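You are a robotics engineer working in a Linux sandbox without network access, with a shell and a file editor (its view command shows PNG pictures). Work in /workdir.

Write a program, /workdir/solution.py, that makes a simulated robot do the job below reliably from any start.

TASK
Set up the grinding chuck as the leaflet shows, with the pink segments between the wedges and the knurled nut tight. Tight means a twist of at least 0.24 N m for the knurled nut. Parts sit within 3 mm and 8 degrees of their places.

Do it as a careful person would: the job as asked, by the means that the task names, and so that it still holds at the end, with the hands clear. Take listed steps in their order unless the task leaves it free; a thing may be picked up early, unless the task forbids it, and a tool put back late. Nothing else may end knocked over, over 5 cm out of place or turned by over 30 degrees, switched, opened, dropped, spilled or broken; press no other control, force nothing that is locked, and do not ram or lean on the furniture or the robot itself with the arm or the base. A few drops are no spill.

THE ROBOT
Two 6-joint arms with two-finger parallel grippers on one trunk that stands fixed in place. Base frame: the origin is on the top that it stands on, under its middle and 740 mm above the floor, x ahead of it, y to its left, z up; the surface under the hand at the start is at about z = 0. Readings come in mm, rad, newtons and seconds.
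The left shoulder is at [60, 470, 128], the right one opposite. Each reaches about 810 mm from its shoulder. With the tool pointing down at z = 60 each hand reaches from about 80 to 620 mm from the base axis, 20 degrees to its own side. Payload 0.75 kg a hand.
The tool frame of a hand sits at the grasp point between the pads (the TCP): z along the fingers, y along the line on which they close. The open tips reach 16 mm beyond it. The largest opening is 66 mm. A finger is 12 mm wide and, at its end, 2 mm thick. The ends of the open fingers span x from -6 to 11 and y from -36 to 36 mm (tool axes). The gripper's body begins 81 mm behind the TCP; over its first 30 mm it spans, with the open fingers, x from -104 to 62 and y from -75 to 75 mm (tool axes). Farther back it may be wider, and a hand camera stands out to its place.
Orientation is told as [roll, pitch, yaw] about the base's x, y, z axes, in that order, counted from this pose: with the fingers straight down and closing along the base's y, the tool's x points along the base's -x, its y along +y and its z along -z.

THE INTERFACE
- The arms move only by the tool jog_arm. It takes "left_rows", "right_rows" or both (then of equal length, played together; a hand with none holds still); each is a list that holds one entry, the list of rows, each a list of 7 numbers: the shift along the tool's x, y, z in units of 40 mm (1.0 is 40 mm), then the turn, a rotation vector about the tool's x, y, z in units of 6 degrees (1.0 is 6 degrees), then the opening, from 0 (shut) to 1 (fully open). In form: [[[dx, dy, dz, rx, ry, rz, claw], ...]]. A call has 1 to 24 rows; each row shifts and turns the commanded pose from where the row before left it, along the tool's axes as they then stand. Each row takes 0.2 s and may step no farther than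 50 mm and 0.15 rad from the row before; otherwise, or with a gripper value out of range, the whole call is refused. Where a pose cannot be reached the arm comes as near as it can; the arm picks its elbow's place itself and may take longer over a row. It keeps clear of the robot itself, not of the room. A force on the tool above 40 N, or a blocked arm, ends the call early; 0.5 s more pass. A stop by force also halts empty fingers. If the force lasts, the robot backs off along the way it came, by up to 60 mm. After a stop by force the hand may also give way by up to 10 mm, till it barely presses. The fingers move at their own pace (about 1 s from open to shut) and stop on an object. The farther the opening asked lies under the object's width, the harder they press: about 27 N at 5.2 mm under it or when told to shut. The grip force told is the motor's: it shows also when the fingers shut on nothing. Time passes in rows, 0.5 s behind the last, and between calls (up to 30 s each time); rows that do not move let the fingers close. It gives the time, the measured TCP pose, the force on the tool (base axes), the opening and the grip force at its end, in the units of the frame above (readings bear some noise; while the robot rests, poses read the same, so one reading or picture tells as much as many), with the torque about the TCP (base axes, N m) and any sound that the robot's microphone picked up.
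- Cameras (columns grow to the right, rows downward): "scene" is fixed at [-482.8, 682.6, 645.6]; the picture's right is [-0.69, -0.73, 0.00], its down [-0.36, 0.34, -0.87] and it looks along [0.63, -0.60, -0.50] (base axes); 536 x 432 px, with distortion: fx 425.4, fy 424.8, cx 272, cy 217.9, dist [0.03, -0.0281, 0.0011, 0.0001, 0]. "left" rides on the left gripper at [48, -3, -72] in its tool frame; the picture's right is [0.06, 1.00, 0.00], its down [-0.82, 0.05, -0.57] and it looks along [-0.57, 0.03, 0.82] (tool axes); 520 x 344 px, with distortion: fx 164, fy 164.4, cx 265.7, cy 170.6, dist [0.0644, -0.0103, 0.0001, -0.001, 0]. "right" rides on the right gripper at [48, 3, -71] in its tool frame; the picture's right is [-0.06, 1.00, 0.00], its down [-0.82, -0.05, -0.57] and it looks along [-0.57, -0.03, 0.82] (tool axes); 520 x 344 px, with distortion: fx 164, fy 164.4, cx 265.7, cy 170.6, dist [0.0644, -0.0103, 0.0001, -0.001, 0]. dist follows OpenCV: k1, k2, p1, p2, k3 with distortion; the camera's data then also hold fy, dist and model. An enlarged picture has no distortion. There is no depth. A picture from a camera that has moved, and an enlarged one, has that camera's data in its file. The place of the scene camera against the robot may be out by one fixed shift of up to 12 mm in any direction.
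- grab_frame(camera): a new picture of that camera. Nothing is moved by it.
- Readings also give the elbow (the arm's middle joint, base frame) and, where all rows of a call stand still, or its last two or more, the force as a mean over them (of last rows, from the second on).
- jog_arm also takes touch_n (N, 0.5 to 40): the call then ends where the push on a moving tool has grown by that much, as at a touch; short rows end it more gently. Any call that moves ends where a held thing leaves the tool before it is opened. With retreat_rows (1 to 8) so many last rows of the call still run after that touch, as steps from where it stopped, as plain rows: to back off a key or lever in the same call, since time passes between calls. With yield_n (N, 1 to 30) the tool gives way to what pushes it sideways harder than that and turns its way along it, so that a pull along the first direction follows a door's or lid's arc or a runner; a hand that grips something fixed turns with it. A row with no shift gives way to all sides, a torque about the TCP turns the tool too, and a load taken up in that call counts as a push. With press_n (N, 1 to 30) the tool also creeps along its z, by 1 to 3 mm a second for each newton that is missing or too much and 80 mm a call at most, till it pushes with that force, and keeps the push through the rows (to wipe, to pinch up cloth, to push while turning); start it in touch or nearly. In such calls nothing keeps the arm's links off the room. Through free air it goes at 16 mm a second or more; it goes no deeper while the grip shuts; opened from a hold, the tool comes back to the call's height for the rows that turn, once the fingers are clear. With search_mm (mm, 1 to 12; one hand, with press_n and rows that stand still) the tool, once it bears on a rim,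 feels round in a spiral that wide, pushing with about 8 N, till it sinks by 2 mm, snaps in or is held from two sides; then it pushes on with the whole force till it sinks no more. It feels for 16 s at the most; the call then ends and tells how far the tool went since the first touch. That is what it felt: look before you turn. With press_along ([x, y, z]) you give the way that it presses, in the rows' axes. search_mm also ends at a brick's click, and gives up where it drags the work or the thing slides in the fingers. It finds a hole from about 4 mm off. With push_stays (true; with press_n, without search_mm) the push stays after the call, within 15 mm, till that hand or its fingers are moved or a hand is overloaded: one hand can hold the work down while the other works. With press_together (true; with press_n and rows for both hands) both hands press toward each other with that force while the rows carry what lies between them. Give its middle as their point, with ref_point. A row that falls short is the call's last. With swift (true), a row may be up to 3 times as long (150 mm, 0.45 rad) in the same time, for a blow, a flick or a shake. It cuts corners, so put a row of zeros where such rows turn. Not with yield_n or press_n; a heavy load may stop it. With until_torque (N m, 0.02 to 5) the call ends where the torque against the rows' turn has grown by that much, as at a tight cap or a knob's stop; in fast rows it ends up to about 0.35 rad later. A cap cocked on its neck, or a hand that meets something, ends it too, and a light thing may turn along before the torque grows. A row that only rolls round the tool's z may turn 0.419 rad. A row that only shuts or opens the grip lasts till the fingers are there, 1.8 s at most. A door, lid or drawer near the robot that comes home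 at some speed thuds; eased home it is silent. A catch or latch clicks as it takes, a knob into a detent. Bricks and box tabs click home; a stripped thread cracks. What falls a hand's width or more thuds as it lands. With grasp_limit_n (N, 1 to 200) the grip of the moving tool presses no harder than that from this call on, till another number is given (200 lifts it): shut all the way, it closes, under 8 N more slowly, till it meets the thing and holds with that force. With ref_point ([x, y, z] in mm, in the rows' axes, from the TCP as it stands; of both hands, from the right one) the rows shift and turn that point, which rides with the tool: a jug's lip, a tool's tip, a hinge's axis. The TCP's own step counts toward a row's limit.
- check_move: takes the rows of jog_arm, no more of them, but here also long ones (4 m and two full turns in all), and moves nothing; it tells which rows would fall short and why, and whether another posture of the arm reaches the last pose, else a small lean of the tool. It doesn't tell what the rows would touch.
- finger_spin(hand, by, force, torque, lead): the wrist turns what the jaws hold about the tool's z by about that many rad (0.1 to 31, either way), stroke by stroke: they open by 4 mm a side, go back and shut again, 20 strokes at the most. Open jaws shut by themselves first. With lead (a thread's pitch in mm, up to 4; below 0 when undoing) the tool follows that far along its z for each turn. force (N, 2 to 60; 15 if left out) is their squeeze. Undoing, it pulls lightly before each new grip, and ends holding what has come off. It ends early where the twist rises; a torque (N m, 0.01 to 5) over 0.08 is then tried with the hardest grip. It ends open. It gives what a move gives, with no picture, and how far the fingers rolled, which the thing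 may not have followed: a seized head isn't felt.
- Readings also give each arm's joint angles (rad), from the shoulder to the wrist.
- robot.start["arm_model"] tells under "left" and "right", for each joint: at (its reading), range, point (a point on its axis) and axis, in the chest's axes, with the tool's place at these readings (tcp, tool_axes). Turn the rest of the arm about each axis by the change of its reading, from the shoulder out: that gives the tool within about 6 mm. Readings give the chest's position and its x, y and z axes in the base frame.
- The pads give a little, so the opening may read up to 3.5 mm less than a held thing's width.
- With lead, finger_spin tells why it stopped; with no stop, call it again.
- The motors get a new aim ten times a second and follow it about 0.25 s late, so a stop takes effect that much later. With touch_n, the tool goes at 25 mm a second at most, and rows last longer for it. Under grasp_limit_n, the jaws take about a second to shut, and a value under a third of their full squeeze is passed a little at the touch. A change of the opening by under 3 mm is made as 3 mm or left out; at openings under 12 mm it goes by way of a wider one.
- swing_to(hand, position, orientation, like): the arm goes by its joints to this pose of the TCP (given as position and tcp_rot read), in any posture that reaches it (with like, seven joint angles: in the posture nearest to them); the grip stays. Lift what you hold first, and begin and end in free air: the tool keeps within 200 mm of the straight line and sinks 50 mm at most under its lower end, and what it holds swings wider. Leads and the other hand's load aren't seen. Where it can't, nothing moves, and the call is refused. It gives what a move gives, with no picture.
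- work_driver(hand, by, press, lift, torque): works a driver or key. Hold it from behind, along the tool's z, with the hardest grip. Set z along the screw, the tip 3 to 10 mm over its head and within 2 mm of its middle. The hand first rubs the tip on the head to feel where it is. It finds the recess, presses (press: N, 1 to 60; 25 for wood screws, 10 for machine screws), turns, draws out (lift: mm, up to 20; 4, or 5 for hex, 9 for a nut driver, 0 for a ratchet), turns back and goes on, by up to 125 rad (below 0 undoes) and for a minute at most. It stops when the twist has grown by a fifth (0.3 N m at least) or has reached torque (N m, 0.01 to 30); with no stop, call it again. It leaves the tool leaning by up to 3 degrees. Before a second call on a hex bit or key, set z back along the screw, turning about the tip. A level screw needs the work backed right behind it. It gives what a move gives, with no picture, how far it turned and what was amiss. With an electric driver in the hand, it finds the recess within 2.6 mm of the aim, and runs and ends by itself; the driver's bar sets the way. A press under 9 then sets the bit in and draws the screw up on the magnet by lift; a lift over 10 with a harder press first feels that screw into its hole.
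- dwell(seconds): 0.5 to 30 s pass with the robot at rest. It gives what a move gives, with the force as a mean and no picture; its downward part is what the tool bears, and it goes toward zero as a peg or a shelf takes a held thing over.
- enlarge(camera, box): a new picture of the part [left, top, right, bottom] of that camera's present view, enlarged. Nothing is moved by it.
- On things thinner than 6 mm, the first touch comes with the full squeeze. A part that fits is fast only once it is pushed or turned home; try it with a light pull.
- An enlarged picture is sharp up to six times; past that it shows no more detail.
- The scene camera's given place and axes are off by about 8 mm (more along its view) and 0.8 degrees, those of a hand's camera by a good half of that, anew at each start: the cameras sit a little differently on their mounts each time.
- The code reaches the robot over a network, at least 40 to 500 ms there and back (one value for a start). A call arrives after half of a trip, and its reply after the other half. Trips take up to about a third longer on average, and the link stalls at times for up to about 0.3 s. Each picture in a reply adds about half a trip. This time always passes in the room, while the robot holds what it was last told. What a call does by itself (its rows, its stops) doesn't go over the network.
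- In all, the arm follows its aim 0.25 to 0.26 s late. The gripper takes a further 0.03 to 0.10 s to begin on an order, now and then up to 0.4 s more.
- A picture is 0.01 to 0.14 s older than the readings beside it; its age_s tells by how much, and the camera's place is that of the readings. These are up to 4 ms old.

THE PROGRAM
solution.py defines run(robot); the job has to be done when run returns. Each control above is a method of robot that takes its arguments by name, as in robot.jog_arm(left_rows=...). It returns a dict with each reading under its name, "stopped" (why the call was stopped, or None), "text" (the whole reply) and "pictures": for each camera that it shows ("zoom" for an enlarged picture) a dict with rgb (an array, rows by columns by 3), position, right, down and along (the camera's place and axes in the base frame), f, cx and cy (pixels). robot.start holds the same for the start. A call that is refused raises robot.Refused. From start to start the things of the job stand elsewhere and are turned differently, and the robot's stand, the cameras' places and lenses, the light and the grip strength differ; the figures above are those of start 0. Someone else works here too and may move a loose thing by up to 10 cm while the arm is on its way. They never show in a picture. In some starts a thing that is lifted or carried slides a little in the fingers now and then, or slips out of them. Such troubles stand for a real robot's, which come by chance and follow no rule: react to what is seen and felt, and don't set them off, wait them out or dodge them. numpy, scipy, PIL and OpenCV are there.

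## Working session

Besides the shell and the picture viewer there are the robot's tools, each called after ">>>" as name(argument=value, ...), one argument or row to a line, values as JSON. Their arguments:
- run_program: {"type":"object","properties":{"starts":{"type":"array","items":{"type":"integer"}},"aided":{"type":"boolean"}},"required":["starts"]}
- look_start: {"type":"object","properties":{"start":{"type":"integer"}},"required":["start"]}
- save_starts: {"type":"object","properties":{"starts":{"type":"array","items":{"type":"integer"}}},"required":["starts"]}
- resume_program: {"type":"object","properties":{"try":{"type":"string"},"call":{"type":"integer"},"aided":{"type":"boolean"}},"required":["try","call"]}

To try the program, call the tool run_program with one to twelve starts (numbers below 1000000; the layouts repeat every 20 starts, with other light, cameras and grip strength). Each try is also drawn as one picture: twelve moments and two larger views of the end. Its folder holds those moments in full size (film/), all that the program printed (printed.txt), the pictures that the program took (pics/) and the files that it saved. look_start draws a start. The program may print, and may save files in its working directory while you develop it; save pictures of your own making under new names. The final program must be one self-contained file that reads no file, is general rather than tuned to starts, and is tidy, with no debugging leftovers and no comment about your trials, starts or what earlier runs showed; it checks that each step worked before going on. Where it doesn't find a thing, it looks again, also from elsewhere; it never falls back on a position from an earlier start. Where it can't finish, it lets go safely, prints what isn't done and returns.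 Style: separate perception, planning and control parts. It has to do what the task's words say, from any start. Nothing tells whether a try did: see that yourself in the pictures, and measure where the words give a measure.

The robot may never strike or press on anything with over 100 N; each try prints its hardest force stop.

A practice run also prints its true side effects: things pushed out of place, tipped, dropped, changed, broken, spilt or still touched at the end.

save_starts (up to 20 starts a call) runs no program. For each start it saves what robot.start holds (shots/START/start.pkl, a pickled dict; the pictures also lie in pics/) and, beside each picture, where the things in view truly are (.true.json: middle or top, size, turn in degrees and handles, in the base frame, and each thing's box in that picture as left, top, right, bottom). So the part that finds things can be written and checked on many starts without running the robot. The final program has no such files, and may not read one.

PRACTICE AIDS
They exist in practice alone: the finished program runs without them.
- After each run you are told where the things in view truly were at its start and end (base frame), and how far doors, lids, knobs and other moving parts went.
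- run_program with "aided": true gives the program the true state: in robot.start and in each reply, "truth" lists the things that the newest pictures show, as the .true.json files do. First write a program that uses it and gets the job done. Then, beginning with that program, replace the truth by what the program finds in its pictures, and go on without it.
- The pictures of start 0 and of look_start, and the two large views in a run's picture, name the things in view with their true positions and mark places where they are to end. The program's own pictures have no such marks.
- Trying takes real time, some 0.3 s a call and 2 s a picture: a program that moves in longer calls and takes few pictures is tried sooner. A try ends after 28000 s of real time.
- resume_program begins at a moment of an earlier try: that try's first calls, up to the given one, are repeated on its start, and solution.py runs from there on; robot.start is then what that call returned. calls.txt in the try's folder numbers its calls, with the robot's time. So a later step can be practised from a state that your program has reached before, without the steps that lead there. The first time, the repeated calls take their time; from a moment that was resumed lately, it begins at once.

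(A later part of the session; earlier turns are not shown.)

```bash
cd /workdir && sed -n 1,700p solution.py
```

```text
"""Set up the grinding chuck: six wedges, six segments, star clamp, washer and knurled nut.

Lengths are in mm and poses are 4x4 matrices in the base frame unless a name says otherwise.
The arms read their pose badly, so each one is first calibrated against the chuck with its own
camera. Every grasp and insertion is then aimed from a close picture and checked afterwards.
"""
import contextlib
import itertools
import re

import cv2
import numpy as np
from scipy.ndimage import gaussian_filter1d
from scipy.spatial import ConvexHull
from scipy.spatial.transform import Rotation


class Trouble(Exception):
    """A step did not work out as planned."""


class Blocked(Trouble):
    """The robot does not let an arm get to a pose."""


# ------------------------------------------------------------------------------------ geometry

FINGERS_DOWN = np.diag([-1.0, 1.0, -1.0])
UP = np.array([0.0, 0.0, 1.0])
NO_TRIANGLES = np.zeros((0, 3, 3))


def pose(position=(0, 0, 0), rotation=np.eye(3)):
    T = np.eye(4)
    T[:3, :3], T[:3, 3] = rotation, position
    return T


def turn(vector):
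    return cv2.Rodrigues(np.asarray(vector, float))[0]


def twist(d):
    return pose(d[:3], turn(d[3:]))


def untwist(T):
    return np.r_[T[:3, 3], Rotation.from_matrix(T[:3, :3]).as_rotvec()]


def inv(T):
    return pose(-T[:3, :3].T @ T[:3, 3], T[:3, :3].T)


def apply(T, points):
    return points @ T[:3, :3].T + T[:3, 3]


def unit(v):
    return v / np.maximum(np.linalg.norm(v, axis=-1, keepdims=True), 1e-9)


def squared(matrix):
    u, _, vt = np.linalg.svd(matrix)
    return u @ vt


def yawed(degrees, position=(0, 0, 0)):
    return pose(position, turn(UP * np.radians(degrees)))


def pitched(degrees):
    return pose(rotation=turn([0, np.radians(degrees), 0]))


def raised(T, height):
    return pose(UP * height) @ T


def hand_down(position, yaw, pitch=0.0):
    return yawed(yaw, position) @ pose(rotation=FINGERS_DOWN) @ pitched(pitch)


def yaw_of(T):
    return np.degrees(np.arctan2(T[1, 0], T[0, 0]))


def lean_of(hand):
    return np.degrees(np.arccos(np.clip(-hand[2, 2], -1, 1)))


def angle_between(A, B):
    return np.degrees(np.arccos(np.clip(((A[:3, :3] * B[:3, :3]).sum() - 1) / 2, -1, 1)))


def apart(A, B):
    return np.linalg.norm(A[:2, 3] - B[:2, 3])


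# -------------------------------------------------------------------------------------- models
# A loft is a stack of equally long rings of points; neighbouring rings span a band of faces.

def level(outline, z):
    return np.c_[outline, np.full(len(outline), z)]


def lathe(profile, sides=32, centre=(0, 0)):
    angles = np.arange(sides) * 2 * np.pi / sides
    circle = np.c_[np.cos(angles), np.sin(angles)]
    return np.array([level(circle * r + centre, z) for r, z in profile])


def capped(*rings):
    return np.array([rings[0] * 0 + rings[0].mean(0), *rings, rings[-1] * 0 + rings[-1].mean(0)])


def column(radius, height, centre=(0, 0)):
    return capped(*lathe([(radius, 0), (radius, height)], 20, centre))


def prism(outline, height, chamfer=0.0):
    if not chamfer:
        return capped(level(outline, 0), level(outline, height))
    along = unit(np.roll(outline, -1, 0) - outline)
    inward = np.c_[-along[:, 1], along[:, 0]]
    before = np.roll(inward, 1, 0)
    inner = outline + chamfer * (inward + before) / (1 + (inward * before).sum(1))[:, None]
    return capped(level(inner, 0), level(outline, chamfer), level(outline, height - chamfer), level(inner, height))


def rectangle(x0, x1, y0, y1):
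    return np.array([[x0, y0], [x1, y0], [x1, y1], [x0, y1]], float)


def sector(inner_half, outer_half, sag, facets):
    y = np.linspace(-outer_half, outer_half, facets + 1)
    return np.vstack([[-10.5, -inner_half], np.c_[10 - sag * (y / outer_half) ** 2, y], [-10.5, inner_half]])


def collar(radius, height, bore):
    return lathe([(bore, height / 2), (bore, 1), (bore + 1, 0), (radius - 0.6, 0), (radius, 0.6),
                  (radius, height - 0.6), (radius - 0.6, height), (bore + 1, height), (bore, height - 1),
                  (bore, height / 2)])


class Outline:
    """Points strung along lines, to be matched with edges in pictures."""

    def __init__(self, starts, ends, step):
        length = np.linalg.norm(ends - starts, axis=1)
        count = np.maximum(1, np.round(length / step)).astype(int)
        self.line = np.repeat(np.arange(len(count)), count)
        share = np.concatenate([(np.arange(c) + 0.5) / c for c in count])[:, None]
        self.points = starts[self.line] * (1 - share) + ends[self.line] * share
        self.tangent = unit(ends - starts)[self.line]
        self.weight = np.minimum(1, length / count / step)[self.line]
        self.triangles = NO_TRIANGLES

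    def facing(self, eye):
        return np.arange(len(self.points))


class Solid(Outline):
    """Lofts whose creases and silhouettes show as edges; decals add edges but hide nothing."""

    def __init__(self, lofts, step, decals=()):
        triangles, edges = [], []
        for index, loft in enumerate([*lofts, *decals]):
            after = np.roll(loft, -1, 1)
            normal = unit(np.cross(after[1:] - loft[:-1], loft[1:] - after[:-1]))
            if index < len(lofts):
                triangles += [np.stack(corners, 2).reshape(-1, 3, 3) for corners in
                              ((loft[:-1], after[:-1], after[1:]), (loft[:-1], after[1:], loft[1:]))]
            edges += [np.stack(edge, 2).reshape(-1, 4, 3) for edge in
                      ((loft[1:-1], after[1:-1], normal[:-1], normal[1:]),
                       (loft[:-1], loft[1:], normal, np.roll(normal, 1, 1)))]
        edges = np.vstack(edges)
        bend = (edges[:, 2] * edges[:, 3]).sum(1)
        real = (np.linalg.norm(edges[:, 1] - edges[:, 0], axis=1) > 0.2) & (bend < 0.9999)
        super().__init__(edges[real, 0], edges[real, 1], step)
        self.normals, self.sharp = edges[real, 2:][self.line], bend[real][self.line] < 0.85
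        triangles = np.vstack(triangles)
        area = np.linalg.norm(np.cross(*(triangles[:, 1:] - triangles[:, :1]).swapaxes(0, 1)), axis=1)
        self.triangles = triangles[area > 1e-6]
        self.corners = np.unique(self.triangles.reshape(-1, 3).round(3), axis=0)

    def facing(self, eye):
        a, b = (((eye - self.points)[:, None] * self.normals).sum(2) > 0).T
        return np.flatnonzero((a ^ b) | (a & self.sharp))


class Group(Solid):
    """Several (solid, pose) pairs as one shape."""

    def __init__(self, members):
        for name in ("points", "triangles"):
            setattr(self, name, np.concatenate([apply(T, getattr(solid, name)) for solid, T in members]))
        for name in ("tangent", "normals"):
            setattr(self, name, np.concatenate([getattr(solid, name) @ T[:3, :3].T for solid, T in members]))
        for name in ("weight", "sharp"):
            setattr(self, name, np.concatenate([getattr(solid, name) for solid, _ in members]))


def pin_lofts():
    return [lathe([(3.05, 13), (3.05, 26.3), (2.15, 28), (0, 28)], 16, apply(yawed(a), np.array([60, 0, 0]))[:2])
            for a in range(30, 360, 60)]


def chuck_solid():
    body = lathe([(0, 0), (78, 0), (78, 22.4), (77.4, 23), (72, 23), (70.5, 21.5), (70.5, 13), (48.5, 13),
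                  (48.5, 21.5), (47, 23), (0, 23)], 48)
    return Solid([body, lathe([(4.9, 23), (4.9, 65.4), (4.05, 67.3), (0, 67.3)], 16), *pin_lofts()], 2.5)


def star_solid():
    root = np.arcsin(8.05 / 32)
    web = np.linspace(root, np.pi / 3 - root, 5)
    arm = level(np.vstack([[[62, -8.05], [66, -4.05], [66, 4.05], [62, 8.05]], 32 * np.c_[np.cos(web), np.sin(web)]]), 0)
    plate = np.vstack([apply(yawed(a), arm)[:, :2] for a in range(0, 360, 60)])
    hub = lathe([(16, 4), (15, 4), (15, 15.4), (14.4, 16), (6.5, 16), (5.5, 15), (5.5, 4)])
    return Solid([prism(plate, 4), hub], 2.0)


def wedge_solid():
    mouth = [(5.55, 22), (4.55, 22), (3.33, 20.8), (3.33, 20.7)]
    return Solid([prism(sector(10.85, 15, 1.62, 6), 22, 1.2)], 1.0,
                 [lathe(mouth, 20), lathe([(r, 22 - z) for r, z in mouth[::-1]], 20)])


def finger_outline(gap):
    """Silhouette of both fingertips in the hand's frame."""
    tip = np.array([[-9.44, 2.2, -5.15], [-1.65, 0, 16.85], [8.45, 0, 16.85], [8.45, 1.58, 16.85], [12.76, 11.68, -5.15]])
    both = [(tip + [0, gap / 2, 0]) * [1, side, 1] for side in (1, -1)]
    return Outline(np.vstack([t[:-1] for t in both]), np.vstack([t[1:] for t in both]), 0.7)


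def finger_triangles(gap):
    """A hull round the fingers and their rail, in the hand's frame: what they hide from the camera."""
    lofts = [capped(level(rectangle(-30, 22, -80, 80), -100), level(rectangle(-30, 22, -80, 80), -60))]
    for side in (1, -1):
        for base, end in (((-30, 25, -0.5, 38), (-3.5, 9.5, -0.5, 3, 17.7)), ((-22, 37, 2, 33), (-22, 31, 2, 31, -37))):
            rings = [level((rectangle(*box[:4]) + [0, gap / 2])[::side] * [1, side], z) for box, z in ((base, -62), (end, end[4]))]
            lofts.append(capped(*rings))
    return Solid(lofts, 100).triangles


def resting(solid, down):
    """The pose of a part that lies at the origin with this direction of its own downward."""
    rotation = Rotation.align_vectors([-UP], [down])[0].as_matrix()
    corners = solid.corners @ rotation.T
    middle = rotation @ (UP * solid.corners[:, 2].max() / 2)
    return pose([-middle[0], -middle[1], -corners[:, 2].min()], rotation)


class Kind:
    """A sort of part, standing on its own z = 0.

    repeat is the turn in degrees after which it looks the same, seats are its places in the chuck's
    frame, and entry is how far above its seat it first comes between its guides.
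    """

    def __init__(self, name, solid, colour, repeat, seats, entry, other_faces=()):
        self.name, self.solid, self.colour, self.repeat = name, solid, colour, repeat
        self.seats, self.entry = seats, entry
        self.height = solid.corners[:, 2].max()
        self.radius = np.linalg.norm(solid.corners[:, :2], axis=1).max()
        self.middle = UP * self.height / 2
        self.flip = pose(2 * self.middle, np.diag([1.0, -1, -1]))
        self.lying = [resting(solid, face) for face in other_faces]
        self.standing = [yawed(a) for a in range(0, max(repeat, 1), 15)]
        self.fallen = [yawed(a) @ rest for rest in self.lying for a in range(0, 360, 15)]
        leaning = [resting(solid, apply(yawed(a) @ pitched(tilt), -UP)) for tilt in (1, 30, 60, 90)
                   for a in np.arange(0, max(repeat, 1), 30 / np.sin(np.radians(tilt)))]
        self.propped = [yawed(a, UP * 10) @ rest for rest in leaning for a in range(0, 360, 30)]

    def lies_flat(self, T):
        """Whether a part at this pose rests on the table alone."""
        ups = [rest[2, :3] * [1, side, side] for rest in (pose(), *self.lying) for side in (1, -1)]
        return apply(T, self.solid.corners)[:, 2].min() < 7 and (ups @ T[2, :3]).max() > np.cos(np.radians(5))


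# Colours are offsets from the table's wood in a picture's two chroma tones.
COLOURS = {"wood": (0, 0), "grey": (-0.39, 0.05), "pink": (-0.05, 0.27), "red": (0.53, 0.51), "brass": (0.9, -0.42)}
CHUCK = chuck_solid()
PINS = Solid(pin_lofts(), 1.0)
STUD_FACES = Solid([column(6, 68)], 100).triangles
WEDGE = Kind("steel wedge", wedge_solid(), "grey", 360, [yawed(a) @ pose([60, 0, 13.7]) for a in range(30, 360, 60)], 14.5,
             [(-1, 0, 0), (1, 0, 0), (-0.215, 0.977, 0)])
SEGMENT = Kind("pink segment", Solid([prism(sector(15.15, 20.5, 3.05, 8), 64, 1.8)], 1.5), "pink", 360,
               [yawed(a) @ pose([60, 0, 13.6]) for a in range(0, 360, 60)], 22, [(-1, 0, 0), (1, 0, 0), (-0.293, 0.956, 0)])
STAR = Kind("star clamp", star_solid(), "red", 60, [yawed(30, UP * 35.7)], 42)
WASHER = Kind("thick washer", Solid([collar(12, 8, 5.54)], 1.0), "grey", 0, [pose(UP * 51.6)], 16)
NUT = Kind("knurled nut", Solid([collar(16, 15, 5.33)], 1.0), "brass", 0, [pose(UP * 59.4)], 8.3)
KINDS = (WEDGE, SEGMENT, STAR, WASHER, NUT)
TIP = 16.85

# The table's edge behind the robot and the window at its far edge.
TABLE_EDGE = -48
WINDOW = prism(rectangle(482, 700, -900, 900), 900)

# The robot's own post and the feet of its arms, as the room that they take.
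FEET = [(60, 470), (60, -470)]
ROBOT_LOFTS = [capped(*lathe([(20, 80), (20, 500)], 12) + np.array([4, -154])[:, None, None] * [1, 0, 0]),
               column(50, 54), column(32, 92), *(column(r, h, foot) for foot in FEET for r, h in ((108, 90), (49, 144)))]
ROBOT_FACES = Solid(ROBOT_LOFTS, 100).triangles

# The leaflet is a folded card; its frame lies in the middle of its front edge, x pointing away from the reader.
LEAFLET_SECTION = np.array([[0, 0], [193, 0], [134, 265.0]])
LEAFLET_HALF = 210
LEAFLET = Solid([capped(*(np.insert(LEAFLET_SECTION, 1, y, axis=1) for y in (LEAFLET_HALF, -LEAFLET_HALF)))], 6)


# ------------------------------------------------------------------- perception: model fitting

class Picture:
    """One enlarged, and so undistorted, picture."""

    def __init__(self, data):
        self.rgb = data["rgb"]
        self.f = np.array([data["f"], data.get("fy", data["f"])], float)
        self.centre = np.array([data["cx"], data["cy"]]) - 0.5
        self.size = np.array(self.rgb.shape[1::-1])
        r, g, b = np.moveaxis(np.log(self.rgb.astype(np.float32) + 20), 2, 0)
        self.tones = np.dstack([(r + g + b) / 3, 1.2 * (r - b), 0.7 * (r + b - 2 * g)])

    def project(self, points):
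        return points[..., :2] / np.maximum(points[..., 2:], 1.0) * self.f + self.centre

    def holds(self, pixels, border):
        return ((pixels > border) & (pixels < self.size - 1 - border)).all(-1)

    def sample(self, pixels, image=None):
        pixels = pixels.astype(np.float32)
        return cv2.remap(self.tones if image is None else image, pixels[..., 0], pixels[..., 1], cv2.INTER_LINEAR,
                         borderMode=cv2.BORDER_REPLICATE)

    def silhouette(self, triangles):
        """Mask of what these triangles, given in the camera's frame, cover."""
        mask = np.zeros(self.size[::-1], np.uint8)
        for corners in self.project(triangles[(triangles[..., 2] > 5).all(1)]):
            cv2.fillConvexPoly(mask, np.round(corners * 8).astype(np.int32), 1, shift=3)
        return mask

    def edges_across(self, pixels, along, reach, blur):
        """Offsets and strengths of the five best edges found square to each piece of line."""
        across = np.c_[-along[:, 1], along[:, 0]]
        half = int(np.ceil(reach + 2 * blur + 1))
        steps = np.arange(-half, half + 1.0)
        grid = pixels[:, None] + steps[:, None] * across[:, None]
        profile = sum(self.sample(grid + k * max(1, 0.8 * blur) * along[:, None]) for k in range(-2, 3)) / 5
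        slope = np.linalg.norm(gaussian_filter1d(profile, blur, axis=1, order=1, mode="nearest"), axis=2)
        slope *= 2.5 * np.sqrt(blur * blur + 0.6) * self.holds(grid, 1)
        a, b, c = slope[:, :-2], slope[:, 1:-1], slope[:, 2:]
        peaks = np.where((b > a) & (b >= c) & (a > 0) & (c > 0) & (np.abs(steps[1:-1]) <= reach), b, 0)
< truncated lines 355-427 >
...grees now."""
        T = self.to_camera @ T
        local = apply(T, self.points)
        misses = self.places - (self.picture.project(local) * self.across).sum(1)[:, None]
        belief = self.trust * np.exp(-0.5 * (misses / self.sigma) ** 2)
        total = belief.sum(1)
        miss = (belief * misses).sum(1) / (total + 1e-12)
        slope = self.across * self.picture.f / local[:, 2:]
        shift = np.c_[slope, -(slope * local[:, :2]).sum(1) / local[:, 2]] @ T[:3, :3]
        J = np.c_[shift, np.cross(self.points, shift)]
        weighted = J * (total / (total + 0.15) * self.weight / (2 * self.sigma) ** 2)[:, None]
        return weighted.T @ J, weighted.T @ miss, belief.max(1) @ self.weight


class Fit:
    """A shape's pose, the share of its edges that were found, their number, and the pose's information."""

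    def __init__(self, T, score=0.0, support=0.0, information=None):
        self.pose, self.score, self.support, self.information = T, score, support, information


def doubt(x, y, z, roll, pitch, yaw):
    """Information matrix for standard deviations in mm and degrees along a shape's own axes."""
    return np.diag(1 / np.r_[x, y, z, np.radians([roll, pitch, yaw])] ** 2)


def table_doubt(T, sideways, height, lean, yaw):
    """The same for standard deviations along and about the room's axes, of a shape at T."""
    axes = np.kron(np.eye(2), T[:3, :3])
    return axes.T @ doubt(sideways, sideways, height, lean, lean, yaw) @ axes


def fit(shots, shape, T, prior, scales, blockers=NO_TRIANGLES, anchor=None):
    """Pull a shape onto the edges in the shots, coarse to fine (scales in mrad), tied to anchor by prior."""
    anchor = T if anchor is None else anchor
    result = Fit(T)
    for scale in scales:
        matches = []
        for shot in shots:
            chosen = visible_points(shot, shape, T, blockers)
            for picture in shot.pictures:
                inside = picture.holds(picture.project(apply(inv(shot.camera) @ T, shape.points[chosen])), 4)
                if inside.any():
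                    matches.append(Match(shot, picture, shape, chosen[inside], T, scale / 1000))
                chosen = chosen[~inside]
        if not matches:
            return Fit(T)
        for _ in range(5):
            H, b, agreement = (sum(terms) for terms in zip(*(m.equations(T) for m in matches)))
            T = T @ twist(1.3 * np.linalg.solve(H + prior, b + prior @ untwist(inv(T) @ anchor)))
        support = sum(m.weight.sum() for m in matches)
        result = Fit(T, agreement / support, support, H)
    return result


def best_fit(shots, shape, guesses, prior, coarse, fine, blockers=NO_TRIANGLES, anchor=None, keep=2):
    """Fit all guesses coarsely, the most promising ones finely, and give the best."""
    rough = [(fit(shots, shape, T, prior, coarse, blockers, anchor), T if anchor is None else anchor) for T in guesses]
    rough.sort(key=lambda pair: -pair[0].score)
    return max((fit(shots, shape, f.pose, prior, fine, blockers, a) for f, a in rough[:keep]), key=lambda f: f.score)


def refit(shot, shape, T, prior, blockers, others, clear=0.7):
    """Fit a shape that is probably still near T; a pose farther off, or near one of the others, must agree clearly better."""
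    best = fit([shot], shape, T, prior, (5, 3, 2), blockers)
    rival = fit([shot], shape, T, prior, (20, 10, 5, 2), blockers)
    best = rival if rival.score > best.score + 0.02 else best
    if best.score < clear:
        rival = best_fit([shot], shape, others, prior, (20, 10), (5, 2), blockers)
    return rival if rival.score > best.score + 0.1 else best


# ---------------------------------------------------------------------- perception: finding things

def fit_fingers(shot):
    """Where the fingertips are seen to be; the camera may sit well over a centimetre off its stated place."""
    shifts = itertools.product(range(-12, 13, 4), range(-8, 9, 4), range(-16, 17, 8))
    guesses = [shot.camera @ pose(shift) @ inv(shot.calibration.mount) for shift in shifts]
    return best_fit([shot], finger_outline(shot.gap), guesses, doubt(6, 6, 6, 0.7, 0.7, 0.9), (30, 15, 8), (5, 3, 2, 1),
                    anchor=shot.hand, keep=4)


def wood_colour(shots):
    """The commonest chroma in these shots."""
    chroma = np.vstack([p.tones[::6, ::6, 1:].reshape(-1, 2) for shot in shots for p in shot.pictures])
    warm = chroma[chroma[:, 0] > np.percentile(chroma[:, 0], 35)]
    return np.median(warm, 0)


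def colour_shares(picture, wood):
    """For each colour, how much each pixel has of it, from 0 to 1."""
    chroma = cv2.GaussianBlur(picture.tones[..., 1:], (0, 0), 1.0)
    near = np.linalg.norm(chroma - wood, axis=2) < 0.12
    chroma = chroma - (np.median(chroma[near], 0) if near.mean() > 0.05 else wood)
    cost = np.array([((chroma - np.float32(offset)) ** 2).sum(2) for offset in COLOURS.values()]) / 0.03
    belief = np.exp(cost.min(0) - cost)
    return dict(zip(COLOURS, belief / belief.sum(0)))


class TopView:
    """Some measure of the pictures, laid out on a level plane and seen from above."""

    ORIGIN, STEP, SIZE = np.array([-100, -500]), 3, (230, 334)

    def __init__(self, shots, height, measure):
        cells = np.stack(np.meshgrid(*(np.arange(n) * self.STEP + o for n, o in zip(self.SIZE, self.ORIGIN)), [height]), -1)[:, :, 0]
        total, count = np.zeros(self.SIZE[::-1]), np.zeros(self.SIZE[::-1])
        for shot in shots:
            local = apply(inv(shot.camera), cells)
            for picture in shot.pictures:
                pixels = picture.project(local)
                inside = picture.holds(pixels, 0) & (local[..., 2] > 10)
                total += inside * picture.sample(pixels, measure(shot, picture).astype(np.float32))
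                count += inside
        self.values, self.known = total / np.maximum(count, 1), (count > 0) * 1.0
        self.y, self.x = np.mgrid[-85:86, -85:86] * self.STEP

    def contrast(self, inside, outside, enough):
        """For each place, the mean under one mask of (x, y) less that under another, discounted where less than enough of them is seen."""
        shares, means = [], []
        for mask in (inside, outside):
            share, total = (cv2.filter2D(image, -1, mask / mask.sum(), borderType=cv2.BORDER_CONSTANT)
                            for image in (self.known, self.values))
            shares.append(share)
            means.append(total / (share + 1e-3))
        return (means[0] - means[1]) * np.minimum(1, np.minimum(*shares) / enough)

    def peak(self, merit):
        return np.r_[self.ORIGIN + self.STEP * np.array(np.unravel_index(merit.argmax(), merit.shape)[::-1]), 0]

    def strike_out(self, merit, centre, radius):
        cv2.circle(merit, [int(v) for v in (centre[:2] - self.ORIGIN) / self.STEP], int(radius / self.STEP), -1, -1)


def fit_chuck_roughly(shot, guess):
    """The chuck's place, but not its turn, from a shot that is not yet calibrated."""
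    loose = doubt(15, 15, 10, 2, 2, 1)
    found = fit([shot], CHUCK, guess, loose, (20, 12, 6, 3, 2))
    if found.score < 0.62:
        shifted = [guess @ pose(s) for s in ((0, 0, 0), (15, 0, 0), (-15, 0, 0), (0, 15, 0), (0, -15, 0))]
        found = max(found, best_fit([shot], CHUCK, shifted, loose, (40, 25), (15, 8, 4, 2)), key=lambda f: f.score)
    return found


def turn_to_pins(shots, chuck):
    """The chuck's pose turned so that its pins are where the shots show them."""
    guesses = [chuck @ yawed(a) for a in range(-30, 30, 3)]
    return best_fit(shots, PINS, guesses, doubt(0.1, 0.1, 0.1, 0.02, 0.02, 2), (5,), (4, 2)).pose


def find_chuck(shots):
    """Try the places that look most like a dark disc, apart from the robot; None if none is the chuck."""
    view = TopView(shots, 23, lambda _, p: p.tones[..., 0] < np.percentile(p.tones[..., 0], 70) - 0.4)
    distance = np.hypot(view.x, view.y)
    merit = view.contrast(distance < 72, (distance > 86) & (distance < 101), 0.4)
    for centre, radius in [((0, 0), 110)] + [(foot, 170) for foot in FEET]:
        view.strike_out(merit, np.array(centre), radius)
    for _ in range(4):
        guess = pose(view.peak(merit))
        view.strike_out(merit, guess[:3, 3], 45)
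        shot = max(shots, key=lambda s: s.sees(apply(guess, CHUCK.points[::10])).sum())
        found = fit_chuck_roughly(shot, guess)
        if found.support > 150 and found.score > 0.42:
            return pose([*found.pose[:2, 3], 0])
    return None


def edginess(shot, picture):
    """How clearly each pixel lies on an edge, from 0 to 1."""
    blur = 1.2 * picture.f[0] / shot.camera[2, 3]
    slopes = np.gradient(cv2.GaussianBlur(picture.tones, (0, 0), blur), axis=(0, 1))
    step = sum((slope * slope).sum(2) for slope in slopes) * (2.5 * blur) ** 2
    return step / (step + 0.12 ** 2)


def leaflet_guesses(shots, woods):
    """Where a straight edge as long as the leaflet's front has bare wood before it and none behind it; best first."""
    paper = TopView(shots, 0, lambda shot, p: np.clip(3.5 * (0.9 - colour_shares(p, woods[shot.calibration])["wood"]), 0, 1))
    edges, guesses = TopView(shots, 0, edginess), []
    for yaw in range(-30, 31):
        x, y = np.tensordot(yawed(-yaw)[:2, :2], [paper.x, paper.y], 1)
        along, ends, beyond = (np.abs(np.abs(y) - middle) < half for middle, half in
                               ((0, LEAFLET_HALF), (LEAFLET_HALF - 15, 15), (LEAFLET_HALF + 20, 15)))
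        merit = sum(2 * view.contrast(band & along, before & along, 0.9) + view.contrast(band & ends, band & beyond, 0.9)
                    for view, band, before in ((paper, abs(x - 8) < 8, abs(x + 8) < 8), (edges, abs(x) < 3, abs(x + 13) < 8))) / 6
        for foot in FEET:
            paper.strike_out(merit, np.array(foot), 220)
        guesses.append((merit.max(), yawed(yaw, paper.peak(merit))))
    return sorted(guesses, key=lambda guess: -guess[0])


def find_leaflet(shots, woods):
    """The leaflet's pose; None if it isn't seen."""
    fits = [(merit, fit(shots, LEAFLET, T, doubt(3, 3, 0.3, 0.1, 0.1, 1), (8, 4, 3))) for merit, T in leaflet_guesses(shots, woods)[:6]]
    merit, found = max(fits, key=lambda entry: entry[0] + 0.3 * entry[1].score)
    return found.pose if merit + found.score > 0.9 else None


def in_plain_view(shot, solid, T, blockers):
    """Whether a shot would show a solid at this pose whole, near enough and from above."""
    ray = T[:3, 3] - shot.camera[:3, 3]
    corners = apply(T, solid.corners)
    shown = shot.sees(corners) & ~hidden(apply(inv(shot.camera), corners), apply(inv(shot.camera), blockers))
    return shown.mean() > 0.85 and np.linalg.norm(ray[:2]) < -ray[2]


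def outline_guesses(shot, picture, share, seed, kind, rests):
    """Poses in which a part would cover the patch of its colour round a seed pixel, best first, with their merit."""
    to_camera, guesses = inv(shot.camera), []
    for rest in rests:
        height = apply(rest, kind.middle)[2]
        T = pose(shot.on_plane(picture, seed, height) - UP * height) @ rest
        corners = picture.project(apply(to_camera @ T, kind.solid.corners)) - seed
        half = int(min(np.abs(corners).max(), 200)) + 7
        shape = np.zeros((2 * half + 1,) * 2, np.uint8)
        if kind is STAR:
            for triangle in picture.project(apply(to_camera @ T, kind.solid.triangles)) - seed:
                cv2.fillConvexPoly(shape, np.round(triangle + half).astype(np.int32), 1)
        else:
            cv2.fillConvexPoly(shape, cv2.convexHull(np.round(corners + half).astype(np.int32)), 1)
        band = np.ones((9, 9), np.uint8)
        rim, outside = shape - cv2.erode(shape, band), cv2.dilate(shape, band) - shape
        kernel = 0.5 * shape / shape.sum() + 0.5 * rim / rim.sum() - 0.7 * outside / outside.sum()
        reach = int(0.6 * half)
        patch = cv2.getRectSubPix(share, (2 * (half + reach) + 1,) * 2, seed.tolist())
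        _, merit, _, place = cv2.minMaxLoc(cv2.matchTemplate(patch, kernel.astype(np.float32), cv2.TM_CCORR))
        guesses.append((merit, pose(shot.on_plane(picture, seed + place - reach, height) - UP * height) @ rest))
    return sorted(guesses, key=lambda guess: -guess[0])


def fit_loose_part(shots, kind, guesses, blockers):
    """The best fit from these guesses. The height and lean of a part that lies flat on the table are all but known."""
    def pull(views, T, sideways, yaw, scales):
        height, lean = (0.4 * sideways, 0.5) if kind.lies_flat(T) else (2 * sideways, yaw)
        return fit(views, kind.solid, T, table_doubt(T, max(sideways, height), height, lean, yaw), scales, blockers)

    def finish(T):
        """Shots from different postures disagree a little, so the last steps are made in each alone."""
        fits = [pull([shot], T, 2, 3, (4, 2.5, 1.5)) for shot in shots]
        return Fit(T @ twist(np.mean([untwist(inv(T) @ f.pose) for f in fits], 0)), np.mean([f.score for f in fits]))

    scales = (12, 7, 4) if len(shots) == 1 else (25, 14, 8)
    rough = sorted((pull(shots, T, 5, 8, scales) for T in guesses), key=lambda f: -f.score)
    return max((finish(f.pose) for f in rough[:2 * len(shots)]), key=lambda f: f.score)


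def open_colours(shot, picture, wood, known, chuck):
    """A picture's colour shares, apart from the fingers, the known triangles and the dark steel of the chuck's."""
    covered, on_chuck = (picture.silhouette(apply(inv(shot.camera), faces)) for faces in
                         (np.vstack([known, apply(shot.hand, shot.fingers)]), chuck))
    shares = {colour: (share * (1 - covered)).astype(np.float32) for colour, share in colour_shares(picture, wood).items()}
    if on_chuck.any():
        shares["grey"] *= 1 - on_chuck * (picture.tones[..., 0] < np.median(picture.tones[on_chuck > 0, 0]) + 0.45)
    return shares


def find_parts(shot, wood, known, chuck, strays):
    """The loose parts that a shot shows whole, apart from what the known triangles cover: (kind, fit) pairs.

    Parts of the kinds in strays may also lean on something or lie on the chuck, which is given as triangles too.
    """
    to_camera, blockers, found = inv(shot.camera), np.vstack([known, chuck]), []
    for picture in shot.pictures:
        pixels_per_mm = picture.f[0] / shot.camera[2, 3]
        shares = open_colours(shot, picture, wood, *((known, chuck) if strays else (blockers, NO_TRIANGLES)))
        narrow = depth_in(patch_of(shares["grey"])) < 32 * pixels_per_mm
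        # Pink turns white where it is overexposed, so it is searched together with grey.
        for colours in (("grey", "pink"), ("red",), ("brass",)):
            share = sum(shares[colour] for colour in colours)
            patch = patch_of(share) & ((depth_in(narrow) > 34 * pixels_per_mm) | (shares["grey"] < 0.5))
            while True:
                _, depth, _, seed = cv2.minMaxLoc(depth_in(np.pad(patch, 1))[1:-1, 1:-1])
                if depth < 4.5 * pixels_per_mm:
                    break
```

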